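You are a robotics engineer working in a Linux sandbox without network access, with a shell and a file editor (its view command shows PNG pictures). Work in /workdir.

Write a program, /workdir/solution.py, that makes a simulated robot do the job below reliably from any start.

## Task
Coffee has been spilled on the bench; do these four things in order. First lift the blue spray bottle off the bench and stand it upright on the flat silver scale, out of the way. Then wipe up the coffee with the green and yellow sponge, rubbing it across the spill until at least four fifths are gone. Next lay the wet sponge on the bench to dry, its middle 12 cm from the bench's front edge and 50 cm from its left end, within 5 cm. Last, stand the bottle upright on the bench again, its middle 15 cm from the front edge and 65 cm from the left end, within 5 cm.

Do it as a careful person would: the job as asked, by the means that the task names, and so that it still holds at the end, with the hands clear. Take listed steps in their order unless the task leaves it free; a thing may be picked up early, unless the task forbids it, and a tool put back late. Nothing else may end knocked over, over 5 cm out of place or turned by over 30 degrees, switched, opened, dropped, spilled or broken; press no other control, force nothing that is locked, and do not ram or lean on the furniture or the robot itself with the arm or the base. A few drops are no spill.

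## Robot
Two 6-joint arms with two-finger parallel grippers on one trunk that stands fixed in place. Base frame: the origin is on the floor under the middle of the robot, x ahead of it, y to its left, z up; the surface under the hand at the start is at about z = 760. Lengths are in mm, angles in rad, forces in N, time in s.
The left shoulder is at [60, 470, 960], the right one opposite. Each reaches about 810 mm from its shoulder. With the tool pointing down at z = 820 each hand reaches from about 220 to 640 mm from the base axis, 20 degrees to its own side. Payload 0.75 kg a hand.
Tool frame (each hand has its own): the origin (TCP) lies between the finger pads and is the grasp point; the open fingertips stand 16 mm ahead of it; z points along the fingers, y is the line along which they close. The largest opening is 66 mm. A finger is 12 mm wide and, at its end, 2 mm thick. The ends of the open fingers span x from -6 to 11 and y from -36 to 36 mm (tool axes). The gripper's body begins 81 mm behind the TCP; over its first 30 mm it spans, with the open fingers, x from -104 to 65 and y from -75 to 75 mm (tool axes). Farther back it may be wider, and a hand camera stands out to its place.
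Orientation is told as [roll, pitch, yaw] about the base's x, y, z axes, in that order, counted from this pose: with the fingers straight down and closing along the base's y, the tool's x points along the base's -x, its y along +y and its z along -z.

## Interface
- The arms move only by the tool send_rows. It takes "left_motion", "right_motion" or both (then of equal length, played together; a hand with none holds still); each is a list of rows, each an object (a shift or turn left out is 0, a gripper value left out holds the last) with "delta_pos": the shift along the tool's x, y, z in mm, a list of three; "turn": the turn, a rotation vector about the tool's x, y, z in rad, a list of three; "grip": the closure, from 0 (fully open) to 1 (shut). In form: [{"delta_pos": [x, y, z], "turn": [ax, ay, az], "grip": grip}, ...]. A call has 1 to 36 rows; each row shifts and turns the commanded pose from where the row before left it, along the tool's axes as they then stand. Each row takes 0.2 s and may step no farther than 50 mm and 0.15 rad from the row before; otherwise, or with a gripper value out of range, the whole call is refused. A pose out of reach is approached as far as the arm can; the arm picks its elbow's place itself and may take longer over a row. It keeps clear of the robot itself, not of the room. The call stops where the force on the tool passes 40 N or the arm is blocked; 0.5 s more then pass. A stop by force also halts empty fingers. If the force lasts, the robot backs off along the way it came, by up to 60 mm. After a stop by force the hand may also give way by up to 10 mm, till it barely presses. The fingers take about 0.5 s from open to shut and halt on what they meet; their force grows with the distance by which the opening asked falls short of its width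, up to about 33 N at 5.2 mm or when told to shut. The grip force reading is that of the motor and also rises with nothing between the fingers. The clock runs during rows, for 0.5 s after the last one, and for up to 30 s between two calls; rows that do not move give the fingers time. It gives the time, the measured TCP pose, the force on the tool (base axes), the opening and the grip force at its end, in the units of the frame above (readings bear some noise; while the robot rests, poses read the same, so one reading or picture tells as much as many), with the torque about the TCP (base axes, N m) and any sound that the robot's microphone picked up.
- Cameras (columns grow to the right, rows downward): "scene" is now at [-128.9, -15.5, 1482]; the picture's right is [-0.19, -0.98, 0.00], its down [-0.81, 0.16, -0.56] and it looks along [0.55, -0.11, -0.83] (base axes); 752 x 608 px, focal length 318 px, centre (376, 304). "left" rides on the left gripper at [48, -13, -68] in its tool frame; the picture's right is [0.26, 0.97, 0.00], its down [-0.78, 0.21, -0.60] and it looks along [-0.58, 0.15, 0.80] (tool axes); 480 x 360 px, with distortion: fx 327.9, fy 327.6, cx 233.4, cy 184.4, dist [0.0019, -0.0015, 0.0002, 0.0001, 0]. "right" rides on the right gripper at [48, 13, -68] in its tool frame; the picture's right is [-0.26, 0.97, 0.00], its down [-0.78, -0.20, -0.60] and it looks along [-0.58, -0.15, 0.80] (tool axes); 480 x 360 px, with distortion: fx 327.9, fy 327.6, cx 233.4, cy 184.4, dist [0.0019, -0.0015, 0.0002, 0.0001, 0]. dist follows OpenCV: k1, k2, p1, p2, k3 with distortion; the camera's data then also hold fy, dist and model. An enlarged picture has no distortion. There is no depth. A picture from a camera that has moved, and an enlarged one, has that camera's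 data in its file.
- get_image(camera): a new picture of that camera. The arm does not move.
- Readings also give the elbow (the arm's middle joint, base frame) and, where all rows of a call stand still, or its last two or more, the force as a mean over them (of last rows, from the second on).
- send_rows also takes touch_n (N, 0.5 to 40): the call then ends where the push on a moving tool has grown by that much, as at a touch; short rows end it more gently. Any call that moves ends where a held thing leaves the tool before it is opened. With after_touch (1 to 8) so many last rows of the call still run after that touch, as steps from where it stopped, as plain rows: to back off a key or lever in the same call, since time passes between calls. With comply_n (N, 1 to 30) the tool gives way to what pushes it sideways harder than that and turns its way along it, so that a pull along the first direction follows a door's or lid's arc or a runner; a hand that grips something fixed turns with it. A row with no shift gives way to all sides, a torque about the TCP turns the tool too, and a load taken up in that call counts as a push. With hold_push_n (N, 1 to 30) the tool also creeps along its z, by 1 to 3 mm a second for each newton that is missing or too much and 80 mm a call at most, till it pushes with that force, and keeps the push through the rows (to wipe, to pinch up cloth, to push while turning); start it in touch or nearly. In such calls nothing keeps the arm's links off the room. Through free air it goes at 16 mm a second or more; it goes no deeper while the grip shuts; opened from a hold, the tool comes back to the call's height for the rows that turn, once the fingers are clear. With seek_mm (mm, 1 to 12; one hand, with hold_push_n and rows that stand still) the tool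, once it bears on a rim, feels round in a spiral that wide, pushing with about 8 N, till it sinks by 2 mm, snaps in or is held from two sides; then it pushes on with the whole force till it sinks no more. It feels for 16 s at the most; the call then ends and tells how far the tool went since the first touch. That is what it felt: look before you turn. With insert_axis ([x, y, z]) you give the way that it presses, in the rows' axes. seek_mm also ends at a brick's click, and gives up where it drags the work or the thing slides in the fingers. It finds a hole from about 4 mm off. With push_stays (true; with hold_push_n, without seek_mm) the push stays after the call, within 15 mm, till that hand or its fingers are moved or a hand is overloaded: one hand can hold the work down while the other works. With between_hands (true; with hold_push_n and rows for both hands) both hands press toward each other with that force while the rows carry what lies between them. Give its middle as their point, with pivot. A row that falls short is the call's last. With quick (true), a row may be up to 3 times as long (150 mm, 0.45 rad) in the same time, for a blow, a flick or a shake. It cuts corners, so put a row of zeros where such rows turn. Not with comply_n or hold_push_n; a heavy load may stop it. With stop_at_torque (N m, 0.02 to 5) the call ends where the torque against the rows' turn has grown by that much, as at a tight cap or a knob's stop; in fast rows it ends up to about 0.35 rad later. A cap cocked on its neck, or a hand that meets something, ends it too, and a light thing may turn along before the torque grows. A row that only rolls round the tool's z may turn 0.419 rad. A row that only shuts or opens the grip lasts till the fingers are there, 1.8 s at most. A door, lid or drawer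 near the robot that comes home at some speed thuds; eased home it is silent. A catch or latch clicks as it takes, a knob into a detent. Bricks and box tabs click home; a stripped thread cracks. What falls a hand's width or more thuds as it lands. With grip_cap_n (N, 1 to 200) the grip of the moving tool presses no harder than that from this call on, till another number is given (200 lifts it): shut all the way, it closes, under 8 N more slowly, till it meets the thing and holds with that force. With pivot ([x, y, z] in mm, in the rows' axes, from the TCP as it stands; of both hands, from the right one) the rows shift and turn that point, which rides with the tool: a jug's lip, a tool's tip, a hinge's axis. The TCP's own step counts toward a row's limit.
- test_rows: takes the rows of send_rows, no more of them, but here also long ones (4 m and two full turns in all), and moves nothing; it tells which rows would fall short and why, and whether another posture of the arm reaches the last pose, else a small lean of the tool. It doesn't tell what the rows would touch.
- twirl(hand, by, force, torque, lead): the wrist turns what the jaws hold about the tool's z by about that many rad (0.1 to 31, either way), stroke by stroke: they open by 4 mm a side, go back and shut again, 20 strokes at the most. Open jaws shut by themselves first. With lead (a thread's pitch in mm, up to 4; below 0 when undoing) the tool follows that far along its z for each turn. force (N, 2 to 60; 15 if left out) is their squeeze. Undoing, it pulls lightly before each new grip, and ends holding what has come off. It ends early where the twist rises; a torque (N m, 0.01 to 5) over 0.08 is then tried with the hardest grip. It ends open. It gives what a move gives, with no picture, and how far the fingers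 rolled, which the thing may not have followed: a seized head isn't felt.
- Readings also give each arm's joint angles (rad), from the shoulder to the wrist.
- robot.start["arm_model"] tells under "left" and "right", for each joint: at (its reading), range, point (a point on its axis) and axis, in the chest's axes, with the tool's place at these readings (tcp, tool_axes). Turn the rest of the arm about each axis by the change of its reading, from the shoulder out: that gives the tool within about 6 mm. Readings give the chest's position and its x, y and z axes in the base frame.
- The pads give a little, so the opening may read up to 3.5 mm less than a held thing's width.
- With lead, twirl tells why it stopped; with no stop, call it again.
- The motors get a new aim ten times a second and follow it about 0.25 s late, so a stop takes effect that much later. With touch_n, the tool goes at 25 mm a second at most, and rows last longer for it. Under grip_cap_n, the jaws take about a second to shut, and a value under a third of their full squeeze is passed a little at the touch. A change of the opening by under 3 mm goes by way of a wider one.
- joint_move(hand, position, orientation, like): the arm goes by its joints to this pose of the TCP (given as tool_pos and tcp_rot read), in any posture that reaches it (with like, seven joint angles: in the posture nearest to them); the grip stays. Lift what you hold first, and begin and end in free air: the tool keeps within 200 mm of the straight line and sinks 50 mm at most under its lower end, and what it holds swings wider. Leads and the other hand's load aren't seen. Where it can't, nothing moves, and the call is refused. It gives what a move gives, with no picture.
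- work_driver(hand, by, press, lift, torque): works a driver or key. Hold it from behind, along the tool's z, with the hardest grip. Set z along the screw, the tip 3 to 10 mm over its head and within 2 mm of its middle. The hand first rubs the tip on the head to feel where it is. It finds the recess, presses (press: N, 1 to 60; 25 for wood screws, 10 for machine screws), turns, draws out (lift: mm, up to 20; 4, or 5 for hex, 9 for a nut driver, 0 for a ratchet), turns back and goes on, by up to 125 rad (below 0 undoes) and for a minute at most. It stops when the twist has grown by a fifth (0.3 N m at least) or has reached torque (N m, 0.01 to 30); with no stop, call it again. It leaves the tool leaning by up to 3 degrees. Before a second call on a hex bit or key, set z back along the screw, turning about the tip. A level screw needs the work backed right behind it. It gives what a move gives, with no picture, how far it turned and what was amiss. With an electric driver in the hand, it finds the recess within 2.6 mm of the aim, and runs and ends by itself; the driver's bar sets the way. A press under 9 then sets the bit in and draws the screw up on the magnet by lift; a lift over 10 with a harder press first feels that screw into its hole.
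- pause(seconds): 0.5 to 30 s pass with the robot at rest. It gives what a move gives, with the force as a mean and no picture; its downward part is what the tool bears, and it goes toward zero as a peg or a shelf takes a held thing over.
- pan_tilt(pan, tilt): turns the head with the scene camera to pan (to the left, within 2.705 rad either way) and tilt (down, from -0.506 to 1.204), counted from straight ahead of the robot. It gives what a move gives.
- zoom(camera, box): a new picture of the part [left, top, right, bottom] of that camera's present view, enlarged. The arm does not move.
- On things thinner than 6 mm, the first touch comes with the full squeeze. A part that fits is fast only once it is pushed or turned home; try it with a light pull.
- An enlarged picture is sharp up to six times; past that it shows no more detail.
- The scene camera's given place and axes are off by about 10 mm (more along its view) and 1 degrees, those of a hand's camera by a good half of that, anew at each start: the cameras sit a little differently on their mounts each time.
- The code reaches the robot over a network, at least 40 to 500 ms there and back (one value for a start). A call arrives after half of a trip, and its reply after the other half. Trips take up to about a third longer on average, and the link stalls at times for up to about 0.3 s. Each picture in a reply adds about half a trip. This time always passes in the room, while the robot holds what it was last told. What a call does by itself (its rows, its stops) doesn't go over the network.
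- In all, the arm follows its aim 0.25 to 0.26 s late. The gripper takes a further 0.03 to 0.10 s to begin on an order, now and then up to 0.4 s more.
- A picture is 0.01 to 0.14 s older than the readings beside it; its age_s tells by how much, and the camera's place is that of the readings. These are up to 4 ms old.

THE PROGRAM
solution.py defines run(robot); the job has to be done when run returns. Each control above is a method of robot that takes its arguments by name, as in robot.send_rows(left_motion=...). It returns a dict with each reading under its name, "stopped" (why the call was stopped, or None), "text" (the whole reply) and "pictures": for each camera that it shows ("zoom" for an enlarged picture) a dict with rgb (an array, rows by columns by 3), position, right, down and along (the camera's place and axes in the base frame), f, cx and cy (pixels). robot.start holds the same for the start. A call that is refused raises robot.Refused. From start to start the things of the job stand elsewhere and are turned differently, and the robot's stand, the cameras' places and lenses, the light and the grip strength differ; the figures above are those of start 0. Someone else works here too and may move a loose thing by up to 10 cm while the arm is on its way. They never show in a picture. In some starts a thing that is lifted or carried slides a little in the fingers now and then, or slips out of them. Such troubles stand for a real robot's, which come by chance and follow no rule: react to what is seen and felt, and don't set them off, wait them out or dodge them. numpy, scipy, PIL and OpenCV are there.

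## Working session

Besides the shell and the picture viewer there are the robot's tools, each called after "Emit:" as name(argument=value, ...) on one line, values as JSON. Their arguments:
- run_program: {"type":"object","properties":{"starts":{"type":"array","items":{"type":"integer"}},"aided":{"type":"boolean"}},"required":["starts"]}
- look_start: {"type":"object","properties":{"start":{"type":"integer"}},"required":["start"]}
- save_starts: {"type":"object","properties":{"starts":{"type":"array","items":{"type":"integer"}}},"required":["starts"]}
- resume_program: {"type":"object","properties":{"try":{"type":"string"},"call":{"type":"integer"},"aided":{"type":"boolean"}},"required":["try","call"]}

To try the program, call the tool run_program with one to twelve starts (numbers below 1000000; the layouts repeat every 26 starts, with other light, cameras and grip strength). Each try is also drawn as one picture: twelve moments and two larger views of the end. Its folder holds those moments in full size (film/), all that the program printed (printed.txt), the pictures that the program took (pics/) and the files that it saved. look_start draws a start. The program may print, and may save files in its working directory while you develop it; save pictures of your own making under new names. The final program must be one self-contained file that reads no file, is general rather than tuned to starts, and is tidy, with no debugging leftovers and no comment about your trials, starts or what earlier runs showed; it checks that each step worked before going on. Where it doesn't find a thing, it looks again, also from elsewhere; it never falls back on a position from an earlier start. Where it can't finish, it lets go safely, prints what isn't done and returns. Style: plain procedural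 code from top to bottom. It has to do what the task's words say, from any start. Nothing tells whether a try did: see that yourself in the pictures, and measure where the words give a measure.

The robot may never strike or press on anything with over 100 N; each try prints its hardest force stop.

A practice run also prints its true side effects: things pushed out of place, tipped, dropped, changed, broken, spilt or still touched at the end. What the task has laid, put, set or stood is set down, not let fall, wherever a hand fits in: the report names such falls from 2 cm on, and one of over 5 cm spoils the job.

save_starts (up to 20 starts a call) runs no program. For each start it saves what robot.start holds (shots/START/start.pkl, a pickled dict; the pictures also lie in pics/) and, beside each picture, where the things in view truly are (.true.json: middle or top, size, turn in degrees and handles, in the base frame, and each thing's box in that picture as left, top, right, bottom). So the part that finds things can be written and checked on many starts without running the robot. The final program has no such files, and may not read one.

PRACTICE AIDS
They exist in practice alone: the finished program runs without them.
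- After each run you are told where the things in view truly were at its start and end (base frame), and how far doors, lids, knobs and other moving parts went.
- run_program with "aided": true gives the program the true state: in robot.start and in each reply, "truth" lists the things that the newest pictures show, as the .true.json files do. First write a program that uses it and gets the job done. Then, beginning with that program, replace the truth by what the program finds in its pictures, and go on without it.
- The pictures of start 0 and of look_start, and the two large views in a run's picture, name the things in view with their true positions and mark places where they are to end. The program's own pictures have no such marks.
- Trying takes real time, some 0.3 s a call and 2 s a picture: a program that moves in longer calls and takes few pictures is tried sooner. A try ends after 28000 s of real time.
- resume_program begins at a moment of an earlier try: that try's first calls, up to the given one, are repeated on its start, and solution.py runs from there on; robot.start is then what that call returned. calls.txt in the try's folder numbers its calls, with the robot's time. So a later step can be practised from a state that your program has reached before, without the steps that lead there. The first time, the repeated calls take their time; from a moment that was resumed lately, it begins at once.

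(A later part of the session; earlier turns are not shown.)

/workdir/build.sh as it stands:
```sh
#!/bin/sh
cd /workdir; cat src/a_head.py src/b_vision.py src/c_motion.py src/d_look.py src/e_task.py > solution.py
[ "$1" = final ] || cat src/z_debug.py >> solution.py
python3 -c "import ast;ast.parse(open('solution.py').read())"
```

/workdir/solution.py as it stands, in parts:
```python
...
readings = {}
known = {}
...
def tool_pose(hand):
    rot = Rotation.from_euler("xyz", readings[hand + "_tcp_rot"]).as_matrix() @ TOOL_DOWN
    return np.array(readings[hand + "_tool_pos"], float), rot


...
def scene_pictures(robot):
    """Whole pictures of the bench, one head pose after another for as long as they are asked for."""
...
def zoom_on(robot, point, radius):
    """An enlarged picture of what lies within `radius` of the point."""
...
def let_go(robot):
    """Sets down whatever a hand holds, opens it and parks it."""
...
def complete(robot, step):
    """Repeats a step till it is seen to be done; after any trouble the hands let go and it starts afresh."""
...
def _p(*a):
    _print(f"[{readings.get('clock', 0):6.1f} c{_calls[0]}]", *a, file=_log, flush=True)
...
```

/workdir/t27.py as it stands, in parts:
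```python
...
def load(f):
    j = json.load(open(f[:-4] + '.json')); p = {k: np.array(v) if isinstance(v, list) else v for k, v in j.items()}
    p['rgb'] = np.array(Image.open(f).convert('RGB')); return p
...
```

View /workdir/runs/044_start85/film.png

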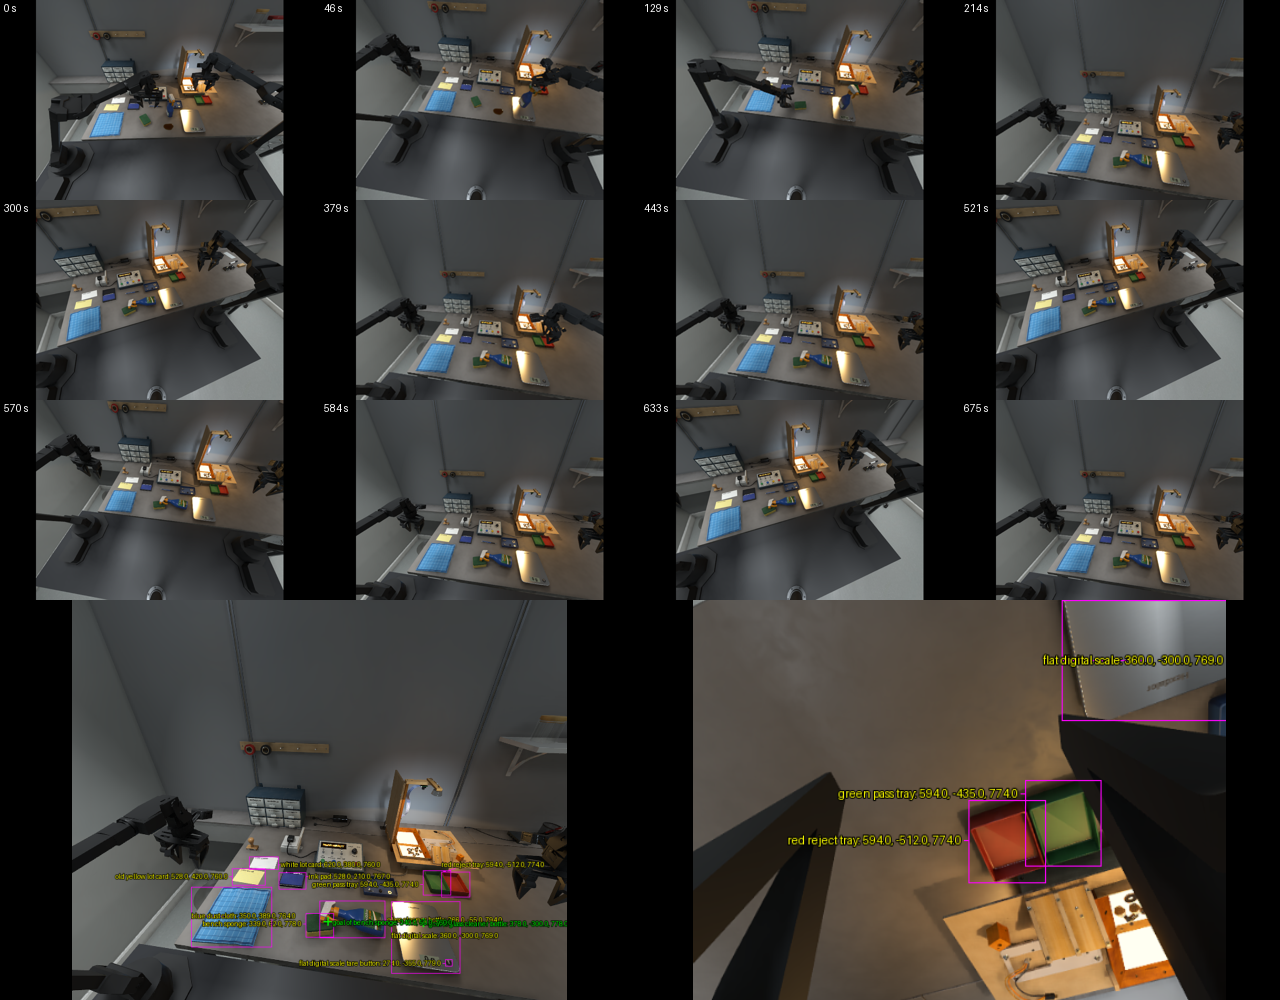

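```bash
cd /workdir; cp -r src /tmp/src_ctx9_b; cat > src/y_drop.py <<'EOF'


# ======== practice harness: lets the bottle go near the scale's edge
_rng = np.random.default_rng(); _armed = [False]; _send = send
def send(robot, hand, rows, **options):
    shift = sum(np.linalg.norm(r.get("delta_pos", [0])) for r in rows)
    if _armed[0] and "rest" in known and shift > 110:
        pos, rot = tool_pose(hand); ys = []
        for r in rows:
            pos = pos + rot @ r["delta_pos"]; rot = rot @ Rotation.from_rotvec(r["turn"]).as_matrix(); ys.append(pos[1])
        edge = known["scale"][0][1] + 85 + _rng.uniform(-15, 40)
        k = min(int(np.argmin(abs(np.array(ys) - edge))) + 1, len(rows) - 1)
        rows = [dict(r) for r in rows[:k + 1]]; rows[k]["grip"] = 0.5; _armed[0] = False
        _send(robot, hand, rows)
        _p("DROP at", tool_pose(hand)[0], "edge", known["scale"][0][1] + 85)
        raise RuntimeError("dropped")
    return _send(robot, hand, rows, **options)
def _state(robot):
    robot.pause(seconds=1.0); robot.get_image(camera="scene"); t = _truth["glass cleaner bottle"]; _p("STATE", t); return t
def _run(robot):
    readings.update(robot.start); known.clear(); known.update({"arms": robot.start["arm_model"], "head mount": np.zeros(6), "biases": [np.zeros(3)]})
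    complete(robot, survey)
    for n in range(5):
        step = (bottle_to_scale, bottle_to_bench)[n % 2]
        known.update(grip=None, failed=[], stopovers=0); _armed[0] = True
        try: step(robot)
        except RuntimeError as e: let_go(robot)
        _armed[0] = False
        t = _state(robot)
        if t["tilt"] > 5:
            for pic in scene_pictures(robot):
                close = zoom_on(robot, np.array(t["centre"]), 190)
                _pk.dump(dict(pic=pic, close=close, truth=dict(_truth), scale=known["scale"], bench=known["bench"], calls=_calls[0]), open("fallen.pkl", "wb")); return
        if not complete(robot, step): return
EOF
./build.sh; cat src/y_drop.py >> solution.py; python3 -c "import ast;ast.parse(open('/workdir/solution.py').read())"
```

```text
(no output)
```

Emit:
run_program(starts=[59,52,56,61,54,62,64,65], aided=true)

```text
start 59: the program ran to its end; ended at 284 s after 206 calls; force stops 0; side effects: spray tipped; spray was dropped, not set down; sponge was laid on the spill, not wiped over it; glass cleaner bottle was let fall 10 cm into its place; picture: runs/045_start59/film.png
truly, at the start (base frame, mm): glass cleaner bottle middle [429.0, -122.0, 872.0], turned 9.0 degrees; flat digital scale pan top [378.0, -300.0, 778.0], turned -90.0 degrees; bench sponge middle [369.0, 91.0, 776.0]; bench front top [410.0, -450.0, 760.0], turned -90.0 degrees; glass cleaner bottle trigger middle [398.0, -127.0, 940.0], turned to -0.0 degrees (shut 0.0, open 20.0); flat digital scale middle [360.0, -300.0, 769.0], turned -90.0 degrees; pen middle [525.0, 0.0, 765.0], turned -94.0 degrees; undersize washer middle [519.0, -222.0, 765.0], turned -90.0 degrees; black hex nut middle [520.0, -183.0, 767.0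], turned -70.0 degrees; thin hex bolt middle [516.0, -142.0, 768.0], turned -12.0 degrees; blue goods tray middle [540.0, -180.0, 771.0], turned -90.0 degrees; ink pad middle [528.0, 210.0, 767.0], turned -90.0 degrees; large washer middle [560.0, -220.0, 765.0], turned -90.0 degrees; long hex bolt middle [560.0, -140.0, 769.0], turned 10.0 degrees; count key middle [625.0, 81.0, 804.0], slid to -0.0 (shut 0.0, open 4.0); measure key middle [625.0, 27.0, 804.0], slid to -0.0 (shut 0.0, open 4.0)
truly, at the end (base frame, mm): glass cleaner bottle middle [377.0, -21.0, 788.0], turned -25.0 degrees; flat digital scale pan top [378.0, -300.0, 778.0], turned -90.0 degrees; bench sponge middle [357.0, 109.0, 779.0]; bench front top [410.0, -450.0, 760.0], turned -90.0 degrees; blue dust cloth middle [350.0, 389.0, 764.0], its own corners [[234.0, 493.0, 764.0], [245.0, 276.0, 763.0], [463.0, 287.0, 767.0], [453.0, 502.0, 765.0]], 100% lying open; flat digital scale tare button middle [274.0, -355.0, 779.0], slid to -0.0 (shut 0.0, open 2.0); flat digital scale middle [360.0, -300.0, 769.0], turned -90.0 degrees; old yellow lot card middle [528.0, 420.0, 760.0], its own corners [[493.0, 485.0, 760.0], [487.0, 358.0, 760.0], [563.0, 354.0, 760.0], [569.0, 481.0, 760.0]], 100% lying open; red reject tray middle [594.0, -512.0, 774.0], turned -90.0 degrees; green pass tray middle [594.0, -435.0, 774.0], turned -90.0 degrees; white lot card middle [620.0, 380.0, 760.0], turned -86.0 degrees
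truly, parts that move: glass cleaner bottle trigger turns from 0 (shut) to 20 (open) degrees: -0 at the start, -0 to -0 on the way, -0 at the end; count key slides from 0 (shut) to 4 (open) mm: -0 at the start, -0 to -0 on the way, -0 at the end; measure key slides from 0 (shut) to 4 (open) mm: -0 at the start, -0 to -0 on the way, -0 at the end; clear lot key slides from 0 (shut) to 4 (open) mm: -0 at the start, -0 to -0 on the way, -0 at the end; flat digital scale tare button slides from 0 (shut) to 2 (open) mm: -0 at the start, -0 to -0 on the way, -0 at the end; add to lot key slides from 0 (shut) to 4 (open) mm: -0 at the start, -0 to -0 on the way, -0 at the end; field knob turns from -35 (shut) to 35 (open) degrees: -35 at the start, -35 to -35 on the way, -35 at the end; top lamp switch turns from -22 (shut) to 22 (open) degrees: 22 at the start, 22 to 22 on the way, 22 at the end
While letting go: nothing was felt under the hand
While letting go: nothing was felt under the hand

start 52: the program ran to its end; ended at 91 s after 62 calls; force stops 0; side effects: spray tipped; pen was pushed out of place; spray was dropped, not set down; sponge was laid on the spill, not wiped over it; picture: runs/045_start52/film.png
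truly, at the start (base frame, mm): glass cleaner bottle middle [436.0, -102.0, 872.0], turned 76.0 degrees; flat digital scale pan top [378.0, -300.0, 778.0], turned -90.0 degrees; bench sponge middle [333.0, 193.0, 776.0]; bench front top [410.0, -450.0, 760.0], turned -90.0 degrees; glass cleaner bottle trigger middle [428.0, -132.0, 940.0], turned to -0.0 degrees (shut 0.0, open 20.0); flat digital scale middle [360.0, -300.0, 769.0], turned -90.0 degrees; pen middle [525.0, 0.0, 765.0], turned -94.0 degrees; ink pad middle [528.0, 210.0, 767.0], turned -90.0 degrees; flat digital scale tare button middle [274.0, -355.0, 779.0], slid to -0.0 (shut 0.0, open 2.0); count key middle [625.0, 81.0, 804.0], slid to -0.0 (shut 0.0, open 4.0); measure key middle [625.0, 27.0, 804.0], slid to -0.0 (shut 0.0, open 4.0); undersize washer middle [519.0, -222.0, 765.0], turned -90.0 degrees; black hex nut middle [520.0, -183.0, 767.0], turned -70.0 degrees; ink pad lid middle [602.0, 210.0, 765.0], turned to 182.0 degrees (shut 0.0, open 182.0); add to lot key middle [625.0, -27.0, 804.0], slid to -0.0 (shut 0.0, open 4.0); blue dust cloth middle [350.0, 389.0, 764.0], its own corners [[234.0, 493.0, 764.0], [245.0, 276.0, 763.0], [463.0, 287.0, 767.0], [453.0, 502.0, 765.0]], 100% lying open
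truly, at the end (base frame, mm): glass cleaner bottle middle [492.0, -39.0, 782.0], turned 162.0 degrees; flat digital scale pan top [378.0, -300.0, 778.0], turned -90.0 degrees; bench sponge middle [333.0, 193.0, 776.0]; bench front top [410.0, -450.0, 760.0], turned -90.0 degrees; blue dust cloth middle [350.0, 389.0, 764.0], its own corners [[234.0, 493.0, 764.0], [245.0, 276.0, 763.0], [463.0, 287.0, 767.0], [453.0, 502.0, 765.0]], 100% lying open; flat digital scale tare button middle [274.0, -355.0, 779.0], slid to -0.0 (shut 0.0, open 2.0); flat digital scale middle [360.0, -300.0, 769.0], turned -90.0 degrees; old yellow lot card middle [528.0, 420.0, 760.0], its own corners [[493.0, 485.0, 760.0], [487.0, 358.0, 760.0], [563.0, 354.0, 760.0], [569.0, 481.0, 760.0]], 100% lying open; red reject tray middle [594.0, -512.0, 774.0], turned -90.0 degrees; green pass tray middle [594.0, -435.0, 774.0], turned -90.0 degrees
truly, parts that move: glass cleaner bottle trigger turns from 0 (shut) to 20 (open) degrees: -0 at the start, -0 to -0 on the way, -0 at the end; flat digital scale tare button slides from 0 (shut) to 2 (open) mm: -0 at the start, -0 to -0 on the way, -0 at the end; count key slides from 0 (shut) to 4 (open) mm: -0 at the start, -0 to -0 on the way, -0 at the end; measure key slides from 0 (shut) to 4 (open) mm: -0 at the start, -0 to -0 on the way, -0 at the end; ink pad lid turns from 0 (shut) to 182 (open) degrees: 182 at the start, 182 to 182 on the way, 182 at the end; add to lot key slides from 0 (shut) to 4 (open) mm: -0 at the start, -0 to -0 on the way, -0 at the end; clear lot key slides from 0 (shut) to 4 (open) mm: -0 at the start, -0 to -0 on the way, -0 at the end; top lamp switch turns from -22 (shut) to 22 (open) degrees: 22 at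 the start, 22 to 22 on the way, 22 at the end
While letting go: nothing was felt under the hand

start 56: the program ran to its end; ended at 94 s after 63 calls; force stops 0; side effects: spray tipped; spray was dropped, not set down; sponge was laid on the spill, not wiped over it; picture: runs/045_start56/film.png
truly, at the start (base frame, mm): glass cleaner bottle middle [424.0, -16.0, 872.0], turned -170.0 degrees; flat digital scale pan top [378.0, -200.0, 778.0], turned -90.0 degrees; bench sponge middle [409.0, 288.0, 776.0]; bench front top [410.0, -350.0, 760.0], turned -90.0 degrees; glass cleaner bottle trigger middle [455.0, -10.0, 940.0], turned to -0.0 degrees (shut 0.0, open 20.0); flat digital scale middle [360.0, -200.0, 769.0], turned -90.0 degrees; flat digital scale tare button middle [274.0, -255.0, 779.0], slid to -0.0 (shut 0.0, open 2.0); black hex nut middle [520.0, -83.0, 767.0], turned -70.0 degrees; thin hex bolt middle [516.0, -42.0, 768.0], turned -12.0 degrees; undersize washer middle [519.0, -122.0, 765.0], turned -90.0 degrees; blue goods tray middle [540.0, -80.0, 771.0], turned -90.0 degrees; long hex bolt middle [560.0, -40.0, 769.0], turned 10.0 degrees; large washer middle [560.0, -120.0, 765.0], turned -90.0 degrees; pen middle [525.0, 100.0, 765.0], turned -94.0 degrees; clear lot key middle [625.0, 19.0, 804.0], slid to -0.0 (shut 0.0, open 4.0); grey console cable middle [635.0, -134.0, 765.0]
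truly, at the end (base frame, mm): glass cleaner bottle middle [549.0, -178.0, 798.0], turned -107.0 degrees; flat digital scale pan top [378.0, -200.0, 778.0], turned -90.0 degrees; bench sponge middle [409.0, 288.0, 776.0]; bench front top [410.0, -350.0, 760.0], turned -90.0 degrees; blue dust cloth middle [350.0, 489.0, 764.0], its own corners [[234.0, 593.0, 764.0], [245.0, 376.0, 763.0], [463.0, 387.0, 767.0], [453.0, 602.0, 765.0]], 100% lying open; flat digital scale tare button middle [274.0, -255.0, 779.0], slid to -0.0 (shut 0.0, open 2.0); old yellow lot card middle [528.0, 520.0, 760.0], its own corners [[493.0, 585.0, 760.0], [487.0, 459.0, 760.0], [563.0, 455.0, 760.0], [569.0, 581.0, 760.0]], 100% lying open; ink pad middle [528.0, 310.0, 767.0], turned -90.0 degrees; red reject tray middle [594.0, -412.0, 774.0], turned -90.0 degrees; flat digital scale middle [360.0, -200.0, 769.0], turned -90.0 degrees; white lot card middle [620.0, 480.0, 760.0], turned -86.0 degrees; green pass tray middle [594.0, -335.0, 774.0], turned -90.0 degrees; ink pad lid middle [602.0, 310.0, 765.0], turned to 182.0 degrees (shut 0.0, open 182.0)
truly, parts that move: glass cleaner bottle trigger turns from 0 (shut) to 20 (open) degrees: -0 at the start, -0 to -0 on the way, -0 at the end; flat digital scale tare button slides from 0 (shut) to 2 (open) mm: -0 at the start, -0 to -0 on the way, -0 at the end; clear lot key slides from 0 (shut) to 4 (open) mm: -0 at the start, -0 to -0 on the way, -0 at the end; ink pad lid turns from 0 (shut) to 182 (open) degrees: 182 at the start, 182 to 182 on the way, 182 at the end; add to lot key slides from 0 (shut) to 4 (open) mm: -0 at the start, -0 to -0 on the way, -0 at the end; measure key slides from 0 (shut) to 4 (open) mm: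 -0 at the start, -0 to -0 on the way, -0 at the end; field knob turns from -35 (shut) to 35 (open) degrees: -35 at the start, -35 to -35 on the way, -35 at the end; top lamp switch turns from -22 (shut) to 22 (open) degrees: 22 at the start, 22 to 22 on the way, 22 at the end
While letting go: nothing was felt under the hand

start 61: the program ran to its end; ended at 206 s after 130 calls; force stops 0; side effects: spray tipped; spray was dropped, not set down; sponge was laid on the spill, not wiped over it; glass cleaner bottle was let fall 10 cm into its place; picture: runs/045_start61/film.png
truly, at the start (base frame, mm): glass cleaner bottle middle [425.0, -37.0, 872.0], turned -4.0 degrees; flat digital scale pan top [378.0, -200.0, 778.0], turned -90.0 degrees; bench sponge middle [422.0, 88.0, 776.0]; bench front top [410.0, -350.0, 760.0], turned -90.0 degrees; glass cleaner bottle trigger middle [394.0, -35.0, 940.0], turned to -0.0 degrees (shut 0.0, open 20.0); flat digital scale middle [360.0, -200.0, 769.0], turned -90.0 degrees; flat digital scale tare button middle [274.0, -255.0, 779.0], slid to -0.0 (shut 0.0, open 2.0); undersize washer middle [519.0, -122.0, 765.0], turned -90.0 degrees; black hex nut middle [520.0, -83.0, 767.0], turned -70.0 degrees; thin hex bolt middle [516.0, -42.0, 768.0], turned -12.0 degrees; blue goods tray middle [540.0, -80.0, 771.0], turned -90.0 degrees; large washer middle [560.0, -120.0, 765.0], turned -90.0 degrees; long hex bolt middle [560.0, -40.0, 769.0], turned 10.0 degrees; pen middle [525.0, 100.0, 765.0], turned -94.0 degrees; ink pad middle [528.0, 310.0, 767.0], turned -90.0 degrees; measure key middle [625.0, 127.0, 804.0], slid to -0.0 (shut 0.0, open 4.0)
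truly, at the end (base frame, mm): glass cleaner bottle middle [297.0, 75.0, 782.0], turned -6.0 degrees; flat digital scale pan top [378.0, -201.0, 778.0], turned -90.0 degrees; bench sponge middle [413.0, 83.0, 776.0]; bench front top [410.0, -350.0, 760.0], turned -90.0 degrees; blue dust cloth middle [350.0, 489.0, 764.0], its own corners [[234.0, 593.0, 764.0], [245.0, 376.0, 763.0], [463.0, 387.0, 767.0], [453.0, 602.0, 765.0]], 100% lying open; flat digital scale tare button middle [273.0, -255.0, 779.0], slid to -0.0 (shut 0.0, open 2.0); old yellow lot card middle [528.0, 520.0, 760.0], its own corners [[493.0, 585.0, 760.0], [487.0, 458.0, 760.0], [563.0, 454.0, 760.0], [569.0, 581.0, 760.0]], 100% lying open; ink pad middle [528.0, 310.0, 767.0], turned -90.0 degrees; red reject tray middle [594.0, -412.0, 774.0], turned -90.0 degrees; flat digital scale middle [360.0, -201.0, 769.0], turned -90.0 degrees; glass cleaner bottle trigger middle [273.0, 145.0, 776.0], turned to -0.0 degrees (shut 0.0, open 20.0); green pass tray middle [594.0, -335.0, 774.0], turned -90.0 degrees; white lot card middle [620.0, 480.0, 760.0], turned -86.0 degrees; ink pad lid middle [602.0, 310.0, 765.0], turned to 182.0 degrees (shut 0.0, open 182.0)
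truly, parts that move: glass cleaner bottle trigger turns from 0 (shut) to 20 (open) degrees: -0 at the start, -0 to -0 on the way, -0 at the end; flat digital scale tare button slides from 0 (shut) to 2 (open) mm: -0 at the start, -0 to -0 on the way, -0 at the end; measure key slides from 0 (shut) to 4 (open) mm: -0 at the start, -0 to -0 on the way, -0 at the end; clear lot key slides from 0 (shut) to 4 (open) mm: -0 at the start, -0 to -0 on the way, -0 at the end; ink pad lid turns from 0 (shut) to 182 (open) degrees: 182 at the start, 182 to 182 on the way, 182 at the end; add to lot key slides from 0 (shut) to 4 (open) mm: -0 at the start, -0 to -0 on the way, -0 at the end; field knob turns from -35 (shut) to 35 (open) degrees: -35 at the start, -35 to -35 on the way, -35 at the end; top lamp switch turns from -22 (shut) to 22 (open) degrees: 22 at the start, 22 to 22 on the way, 22 at the end
While letting go: nothing was felt under the hand

start 54: the program ran to its end; ended at 46 s after 30 calls; force stops 0; side effects: spray tipped; sponge was laid on the spill, not wiped over it; picture: runs/045_start54/film.png
truly, at the start (base frame, mm): glass cleaner bottle middle [440.0, 117.0, 872.0], turned -71.0 degrees; flat digital scale pan top [378.0, -100.0, 778.0], turned -90.0 degrees; bench sponge middle [348.0, 229.0, 776.0]; bench front top [410.0, -250.0, 760.0], turned -90.0 degrees; glass cleaner bottle trigger middle [430.0, 146.0, 940.0], turned to -0.0 degrees (shut 0.0, open 20.0); flat digital scale middle [360.0, -100.0, 769.0], turned -90.0 degrees; flat digital scale tare button middle [274.0, -155.0, 779.0], slid to -0.0 (shut 0.0, open 2.0); black hex nut middle [520.0, 17.0, 767.0], turned -70.0 degrees; undersize washer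 middle [519.0, -22.0, 765.0], turned -90.0 degrees; thin hex bolt middle [516.0, 58.0, 768.0], turned -12.0 degrees; blue goods tray middle [540.0, 20.0, 771.0], turned -90.0 degrees; large washer middle [560.0, -20.0, 765.0], turned -90.0 degrees; long hex bolt middle [560.0, 60.0, 769.0], turned 10.0 degrees; ink pad middle [528.0, 410.0, 767.0], turned -90.0 degrees; blue dust cloth middle [350.0, 589.0, 764.0], its own corners [[234.0, 693.0, 764.0], [245.0, 476.0, 763.0], [463.0, 487.0, 767.0], [453.0, 702.0, 765.0]], 100% lying open; clear lot key middle [625.0, 119.0, 804.0], slid to -0.0 (shut 0.0, open 4.0)
truly, at the end (base frame, mm): glass cleaner bottle middle [386.0, 186.0, 815.0], turned -50.0 degrees; flat digital scale pan top [378.0, -100.0, 778.0], turned -90.0 degrees; bench sponge middle [348.0, 241.0, 776.0]; bench front top [410.0, -250.0, 760.0], turned -90.0 degrees; flat digital scale middle [360.0, -100.0, 769.0], turned -90.0 degrees; black hex nut middle [520.0, 17.0, 767.0], turned -70.0 degrees; undersize washer middle [519.0, -22.0, 765.0], turned -90.0 degrees; thin hex bolt middle [516.0, 58.0, 768.0], turned -12.0 degrees; blue goods tray middle [540.0, 20.0, 771.0], turned -90.0 degrees; large washer middle [560.0, -20.0, 765.0], turned -90.0 degrees; long hex bolt middle [560.0, 60.0, 769.0], turned 10.0 degrees; flat digital scale tare button middle [274.0, -155.0, 779.0], slid to -0.0 (shut 0.0, open 2.0); clear lot key middle [625.0, 119.0, 804.0], slid to -0.0 (shut 0.0, open 4.0); grey console cable middle [635.0, -34.0, 765.0]; glass cleaner bottle trigger middle [371.0, 257.0, 800.0], turned to -0.0 degrees (shut 0.0, open 20.0); pen middle [525.0, 200.0, 765.0], turned -94.0 degrees
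truly, parts that move: glass cleaner bottle trigger turns from 0 (shut) to 20 (open) degrees: -0 at the start, -0 to -0 on the way, -0 at the end; flat digital scale tare button slides from 0 (shut) to 2 (open) mm: -0 at the start, -0 to -0 on the way, -0 at the end; clear lot key slides from 0 (shut) to 4 (open) mm: -0 at the start, -0 to -0 on the way, -0 at the end; ink pad lid turns from 0 (shut) to 182 (open) degrees: 182 at the start, 182 to 182 on the way, 182 at the end; count key slides from 0 (shut) to 4 (open) mm: -0 at the start, -0 to -0 on the way, -0 at the end; measure key slides from 0 (shut) to 4 (open) mm: -0 at the start, -0 to -0 on the way, -0 at the end; top lamp switch turns from -22 (shut) to 22 (open) degrees: 22 at the start, 22 to 22 on the way, 22 at the end; add to lot key slides from 0 (shut) to 4 (open) mm: -0 at the start, -0 to -0 on the way, -0 at the end
CRASH

start 62: the program ran to its end; ended at 171 s after 123 calls; force stops 0; side effects: spray tipped; spray was dropped, not set down; sponge was laid on the spill, not wiped over it; picture: runs/045_start62/film.png
truly, at the start (base frame, mm): glass cleaner bottle middle [479.0, 15.0, 872.0], turned -6.0 degrees; flat digital scale pan top [428.0, -150.0, 778.0], turned -90.0 degrees; bench sponge middle [493.0, 204.0, 776.0]; bench front top [460.0, -300.0, 760.0], turned -90.0 degrees; glass cleaner bottle trigger middle [448.0, 18.0, 940.0], turned to -0.0 degrees (shut 0.0, open 20.0); flat digital scale tare button middle [324.0, -205.0, 779.0], slid to -0.0 (shut 0.0, open 2.0); flat digital scale middle [410.0, -150.0, 769.0], turned -90.0 degrees; undersize washer middle [569.0, -72.0, 765.0], turned -90.0 degrees; black hex nut middle [570.0, -33.0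, 767.0], turned -70.0 degrees; thin hex bolt middle [566.0, 8.0, 768.0], turned -12.0 degrees; blue goods tray middle [590.0, -30.0, 771.0], turned -90.0 degrees; large washer middle [610.0, -70.0, 765.0], turned -90.0 degrees; long hex bolt middle [610.0, 10.0, 769.0], turned 10.0 degrees; pen middle [575.0, 150.0, 765.0], turned -94.0 degrees; grey console cable middle [685.0, -84.0, 765.0]; clear lot key middle [675.0, 69.0, 804.0], slid to -0.0 (shut 0.0, open 4.0)
truly, at the end (base frame, mm): glass cleaner bottle middle [359.0, 110.0, 782.0], turned -1.0 degrees; flat digital scale pan top [428.0, -150.0, 778.0], turned -90.0 degrees; bench sponge middle [475.0, 211.0, 776.0]; bench front top [460.0, -300.0, 760.0], turned -90.0 degrees; blue dust cloth middle [400.0, 539.0, 764.0], its own corners [[284.0, 643.0, 764.0], [295.0, 426.0, 763.0], [513.0, 437.0, 767.0], [503.0, 652.0, 765.0]], 100% lying open; glass cleaner bottle trigger middle [329.0, 177.0, 776.0], turned to -0.0 degrees (shut 0.0, open 20.0); ink pad middle [578.0, 360.0, 767.0], turned -90.0 degrees; flat digital scale tare button middle [324.0, -205.0, 779.0], slid to -0.0 (shut 0.0, open 2.0); old yellow lot card middle [578.0, 570.0, 760.0], its own corners [[543.0, 635.0, 760.0], [537.0, 509.0, 760.0], [613.0, 505.0, 760.0], [619.0, 631.0, 760.0]], 100% lying open
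truly, parts that move: glass cleaner bottle trigger turns from 0 (shut) to 20 (open) degrees: -0 at the start, -0 to -0 on the way, -0 at the end; flat digital scale tare button slides from 0 (shut) to 2 (open) mm: -0 at the start, -0 to -0 on the way, -0 at the end; clear lot key slides from 0 (shut) to 4 (open) mm: -0 at the start, -0 to -0 on the way, -0 at the end; add to lot key slides from 0 (shut) to 4 (open) mm: -0 at the start, -0 to -0 on the way, -0 at the end; measure key slides from 0 (shut) to 4 (open) mm: -0 at the start, -0 to -0 on the way, -0 at the end; field knob turns from -35 (shut) to 35 (open) degrees: -35 at the start, -35 to -35 on the way, -35 at the end
While letting go: nothing was felt under the hand

start 64: the program ran to its end; ended at 85 s after 62 calls; force stops 0; side effects: spray tipped; pen was pushed out of place; spray was dropped, not set down; sponge was laid on the spill, not wiped over it; picture: runs/045_start64/film.png
truly, at the start (base frame, mm): glass cleaner bottle middle [408.0, -126.0, 872.0], turned 93.0 degrees; flat digital scale pan top [378.0, -300.0, 778.0], turned -90.0 degrees; bench sponge middle [398.0, 77.0, 776.0]; bench front top [410.0, -450.0, 760.0], turned -90.0 degrees; glass cleaner bottle trigger middle [410.0, -156.0, 940.0], turned to -0.0 degrees (shut 0.0, open 20.0); flat digital scale middle [360.0, -300.0, 769.0], turned -90.0 degrees; pen middle [525.0, 0.0, 765.0], turned -94.0 degrees; undersize washer middle [519.0, -222.0, 765.0], turned -90.0 degrees; flat digital scale tare button middle [274.0, -355.0, 779.0], slid to -0.0 (shut 0.0, open 2.0); large washer middle [560.0, -220.0, 765.0], turned -90.0 degrees; ink pad middle [528.0, 210.0, 767.0], turned -90.0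 degrees; green pass tray middle [594.0, -435.0, 774.0], turned -90.0 degrees; black hex nut middle [520.0, -183.0, 767.0], turned -70.0 degrees; count key middle [625.0, 81.0, 804.0], slid to -0.0 (shut 0.0, open 4.0); measure key middle [625.0, 27.0, 804.0], slid to -0.0 (shut 0.0, open 4.0); blue goods tray middle [540.0, -180.0, 771.0], turned -90.0 degrees
truly, at the end (base frame, mm): glass cleaner bottle middle [498.0, -38.0, 783.0], turned 154.0 degrees; flat digital scale pan top [378.0, -300.0, 778.0], turned -90.0 degrees; bench sponge middle [443.0, 25.0, 776.0]; bench front top [410.0, -450.0, 760.0], turned -90.0 degrees; blue dust cloth middle [350.0, 389.0, 764.0], its own corners [[234.0, 493.0, 764.0], [245.0, 276.0, 763.0], [463.0, 287.0, 767.0], [453.0, 502.0, 765.0]], 100% lying open; flat digital scale tare button middle [274.0, -355.0, 779.0], slid to -0.0 (shut 0.0, open 2.0); flat digital scale middle [360.0, -300.0, 769.0], turned -90.0 degrees; old yellow lot card middle [528.0, 420.0, 760.0], its own corners [[493.0, 485.0, 760.0], [487.0, 358.0, 760.0], [563.0, 354.0, 760.0], [569.0, 481.0, 760.0]], 100% lying open; red reject tray middle [594.0, -512.0, 774.0], turned -90.0 degrees; green pass tray middle [594.0, -435.0, 774.0], turned -90.0 degrees; ink pad middle [528.0, 210.0, 767.0], turned -90.0 degrees; white lot card middle [620.0, 380.0, 760.0], turned -86.0 degrees
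truly, parts that move: glass cleaner bottle trigger turns from 0 (shut) to 20 (open) degrees: -0 at the start, -0 to -0 on the way, -0 at the end; flat digital scale tare button slides from 0 (shut) to 2 (open) mm: -0 at the start, -0 to -0 on the way, -0 at the end; count key slides from 0 (shut) to 4 (open) mm: -0 at the start, -0 to -0 on the way, -0 at the end; measure key slides from 0 (shut) to 4 (open) mm: -0 at the start, -0 to -0 on the way, -0 at the end; clear lot key slides from 0 (shut) to 4 (open) mm: -0 at the start, -0 to -0 on the way, -0 at the end; add to lot key slides from 0 (shut) to 4 (open) mm: -0 at the start, -0 to -0 on the way, -0 at the end; field knob turns from -35 (shut) to 35 (open) degrees: -35 at the start, -35 to -35 on the way, -35 at the end; top lamp switch turns from -22 (shut) to 22 (open) degrees: 22 at the start, 22 to 22 on the way, 22 at the end
While letting go: nothing was felt under the hand

start 65: the program ran to its end; ended at 435 s after 258 calls; force stops 0; side effects: spray tipped; spray was dropped, not set down; sponge was laid on the spill, not wiped over it; glass cleaner bottle was let fall 12 cm into its place; picture: runs/045_start65/film.png
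truly, at the start (base frame, mm): glass cleaner bottle middle [434.0, 36.0, 872.0], turned -68.0 degrees; flat digital scale pan top [378.0, -150.0, 778.0], turned -90.0 degrees; bench sponge middle [363.0, 206.0, 776.0]; bench front top [410.0, -300.0, 760.0], turned -90.0 degrees; glass cleaner bottle trigger middle [422.0, 64.0, 940.0], turned to -0.0 degrees (shut 0.0, open 20.0); flat digital scale middle [360.0, -150.0, 769.0], turned -90.0 degrees; flat digital scale tare button middle [274.0, -205.0, 779.0], slid to -0.0 (shut 0.0, open 2.0); black hex nut middle [520.0, -33.0, 767.0], turned -70.0 degrees; undersize washer middle [519.0, -72.0, 765.0], turned -90.0 degrees; thin hex bolt middle [516.0, 8.0, 768.0], turned -12.0 degrees; blue goods tray middle [540.0, -30.0, 771.0], turned -90.0 degrees; large washer middle [560.0, -70.0, 765.0], turned -90.0 degrees; long hex bolt middle [560.0, 10.0, 769.0], turned 10.0 degrees; pen middle [525.0, 150.0, 765.0], turned -94.0 degrees; grey console cable middle [635.0, -85.0, 765.0]; add to lot key middle [625.0, 123.0, 804.0], slid to -0.0 (shut 0.0, open 4.0)
truly, at the end (base frame, mm): glass cleaner bottle middle [358.0, 122.0, 796.0], turned 165.0 degrees; flat digital scale pan top [378.0, -150.0, 778.0], turned -90.0 degrees; bench sponge middle [389.0, 223.0, 777.0]; bench front top [410.0, -300.0, 760.0], turned -90.0 degrees; blue dust cloth middle [350.0, 539.0, 764.0], its own corners [[234.0, 643.0, 764.0], [245.0, 426.0, 763.0], [463.0, 437.0, 767.0], [453.0, 652.0, 765.0]], 100% lying open; ink pad middle [528.0, 360.0, 767.0], turned -90.0 degrees; glass cleaner bottle trigger middle [406.0, 180.0, 801.0], turned to -0.0 degrees (shut 0.0, open 20.0); old yellow lot card middle [528.0,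 570.0, 760.0], its own corners [[494.0, 635.0, 760.0], [487.0, 508.0, 760.0], [563.0, 504.0, 760.0], [569.0, 631.0, 760.0]], 100% lying open; flat digital scale tare button middle [274.0, -205.0, 779.0], slid to -0.0 (shut 0.0, open 2.0); ink pad lid middle [602.0, 360.0, 765.0], turned to 182.0 degrees (shut 0.0, open 182.0); red reject tray middle [594.0, -362.0, 774.0], turned -90.0 degrees; white lot card middle [620.0, 530.0, 760.0], turned -86.0 degrees
truly, parts that move: glass cleaner bottle trigger turns from 0 (shut) to 20 (open) degrees: -0 at the start, -0 to -0 on the way, -0 at the end; flat digital scale tare button slides from 0 (shut) to 2 (open) mm: -0 at the start, -0 to -0 on the way, -0 at the end; add to lot key slides from 0 (shut) to 4 (open) mm: -0 at the start, -0 to -0 on the way, -0 at the end; ink pad lid turns from 0 (shut) to 182 (open) degrees: 182 at the start, 182 to 182 on the way, 182 at the end; measure key slides from 0 (shut) to 4 (open) mm: -0 at the start, -0 to -0 on the way, -0 at the end; count key slides from 0 (shut) to 4 (open) mm: -0 at the start, -0 to -0 on the way, -0 at the end; top lamp switch turns from -22 (shut) to 22 (open) degrees: 22 at the start, 22 to 22 on the way, 22 at the end; clear lot key slides from 0 (shut) to 4 (open) mm: -0 at the start, -0 to -0 on the way, -0 at the end
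While letting go: nothing was felt under the hand
```

```bash
cd /workdir; tail -4 runs/045_start54/log.txt | cut -c1-200; for s in 59 52 56 61 54 62 64 65; do echo "== $s"; grep -E "DROP|STATE" runs/045_start$s/log.txt | sed "s/'name': 'glass cleaner bottle', //; s/'size.*'yaw'/yaw/; s/, 'foot.*//" | cut -c1-110 | tail -2; done
python3 - <<'EOF'
import pickle, glob, cv2, numpy as np
ims = []
for f in sorted(glob.glob('/workdir/runs/045_*/fallen.pkl')):
    d = pickle.load(open(f, 'rb')); im = cv2.resize(d['close']['rgb'][:, :, ::-1], (380, 380)); cv2.putText(im, f.split('start')[1][:2], (5, 20), 0, 0.7, (255, 255, 255), 2); ims.append(im)
z = sorted(glob.glob('/workdir/runs/044_start85/pics/*zoom.png')); 
ims.append(cv2.resize(cv2.imread([f for f in z if int(f.split('/')[-1][:3]) > 103][0]), (380, 380)))
while len(ims) < 8: ims.append(0 * ims[0])
cv2.imwrite('/tmp/a.png', np.vstack([np.hstack(ims[:4]), np.hstack(ims[4:8])]))
EOF
```

```text
    if stops == 3 or not slow or "force" not in readings["stopped"]:
                                 ^^^^^^^^^^^^^^^^^^^^^^^^^^^^^^^^^^
TypeError: argument of type 'NoneType' is not iterable

== 59
[ 241.5 c173] DROP at [ 384.9 -228.  1021.7] edge -214.06374587330606
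[ 281.6 c204] STATE {'centre': [377.0, -21.0, 788.0], yaw: -25.0, 'tilt': 91
== 52
[  47.0 c29] DROP at [ 398.4 -231.  1021.6] edge -214.1509946150623
[  88.2 c60] STATE {'centre': [492.0, -39.0, 782.0], yaw: 162.0, 'tilt': 95
== 56
[  51.0 c30] DROP at [ 409.2 -101.1 1021.3] edge -112.5
[  91.3 c61] STATE {'centre': [549.0, -178.0, 798.0], yaw: -107.0, 'tilt': 96
== 61
[ 159.7 c97] DROP at [ 379.2  -60.4 1021.3] edge -112.5
[ 202.5 c128] STATE {'centre': [297.0, 75.0, 782.0], yaw: -6.0, 'tilt': 95
== 54
[  46.0 c30] DROP at [ 411.6   -5.2 1027.3] edge -12.5
== 62
[ 132.9 c90] DROP at [ 427.4  -40.7 1017.3] edge -62.478820054906606
[ 169.6 c121] STATE {'centre': [359.0, 110.0, 782.0], yaw: -1.0, 'tilt': 95
== 64
[  44.5 c29] DROP at [ 394.5 -216.7 1021.5] edge -212.5
[  82.8 c60] STATE {'centre': [498.0, -38.0, 783.0], yaw: 154.0, 'tilt': 94
== 65
[ 386.7 c225] DROP at [ 384.1  -27.6 1020. ] edge -67.5
[ 431.6 c256] STATE {'centre': [358.0, 122.0, 796.0], yaw: 165.0, 'tilt': 85
```

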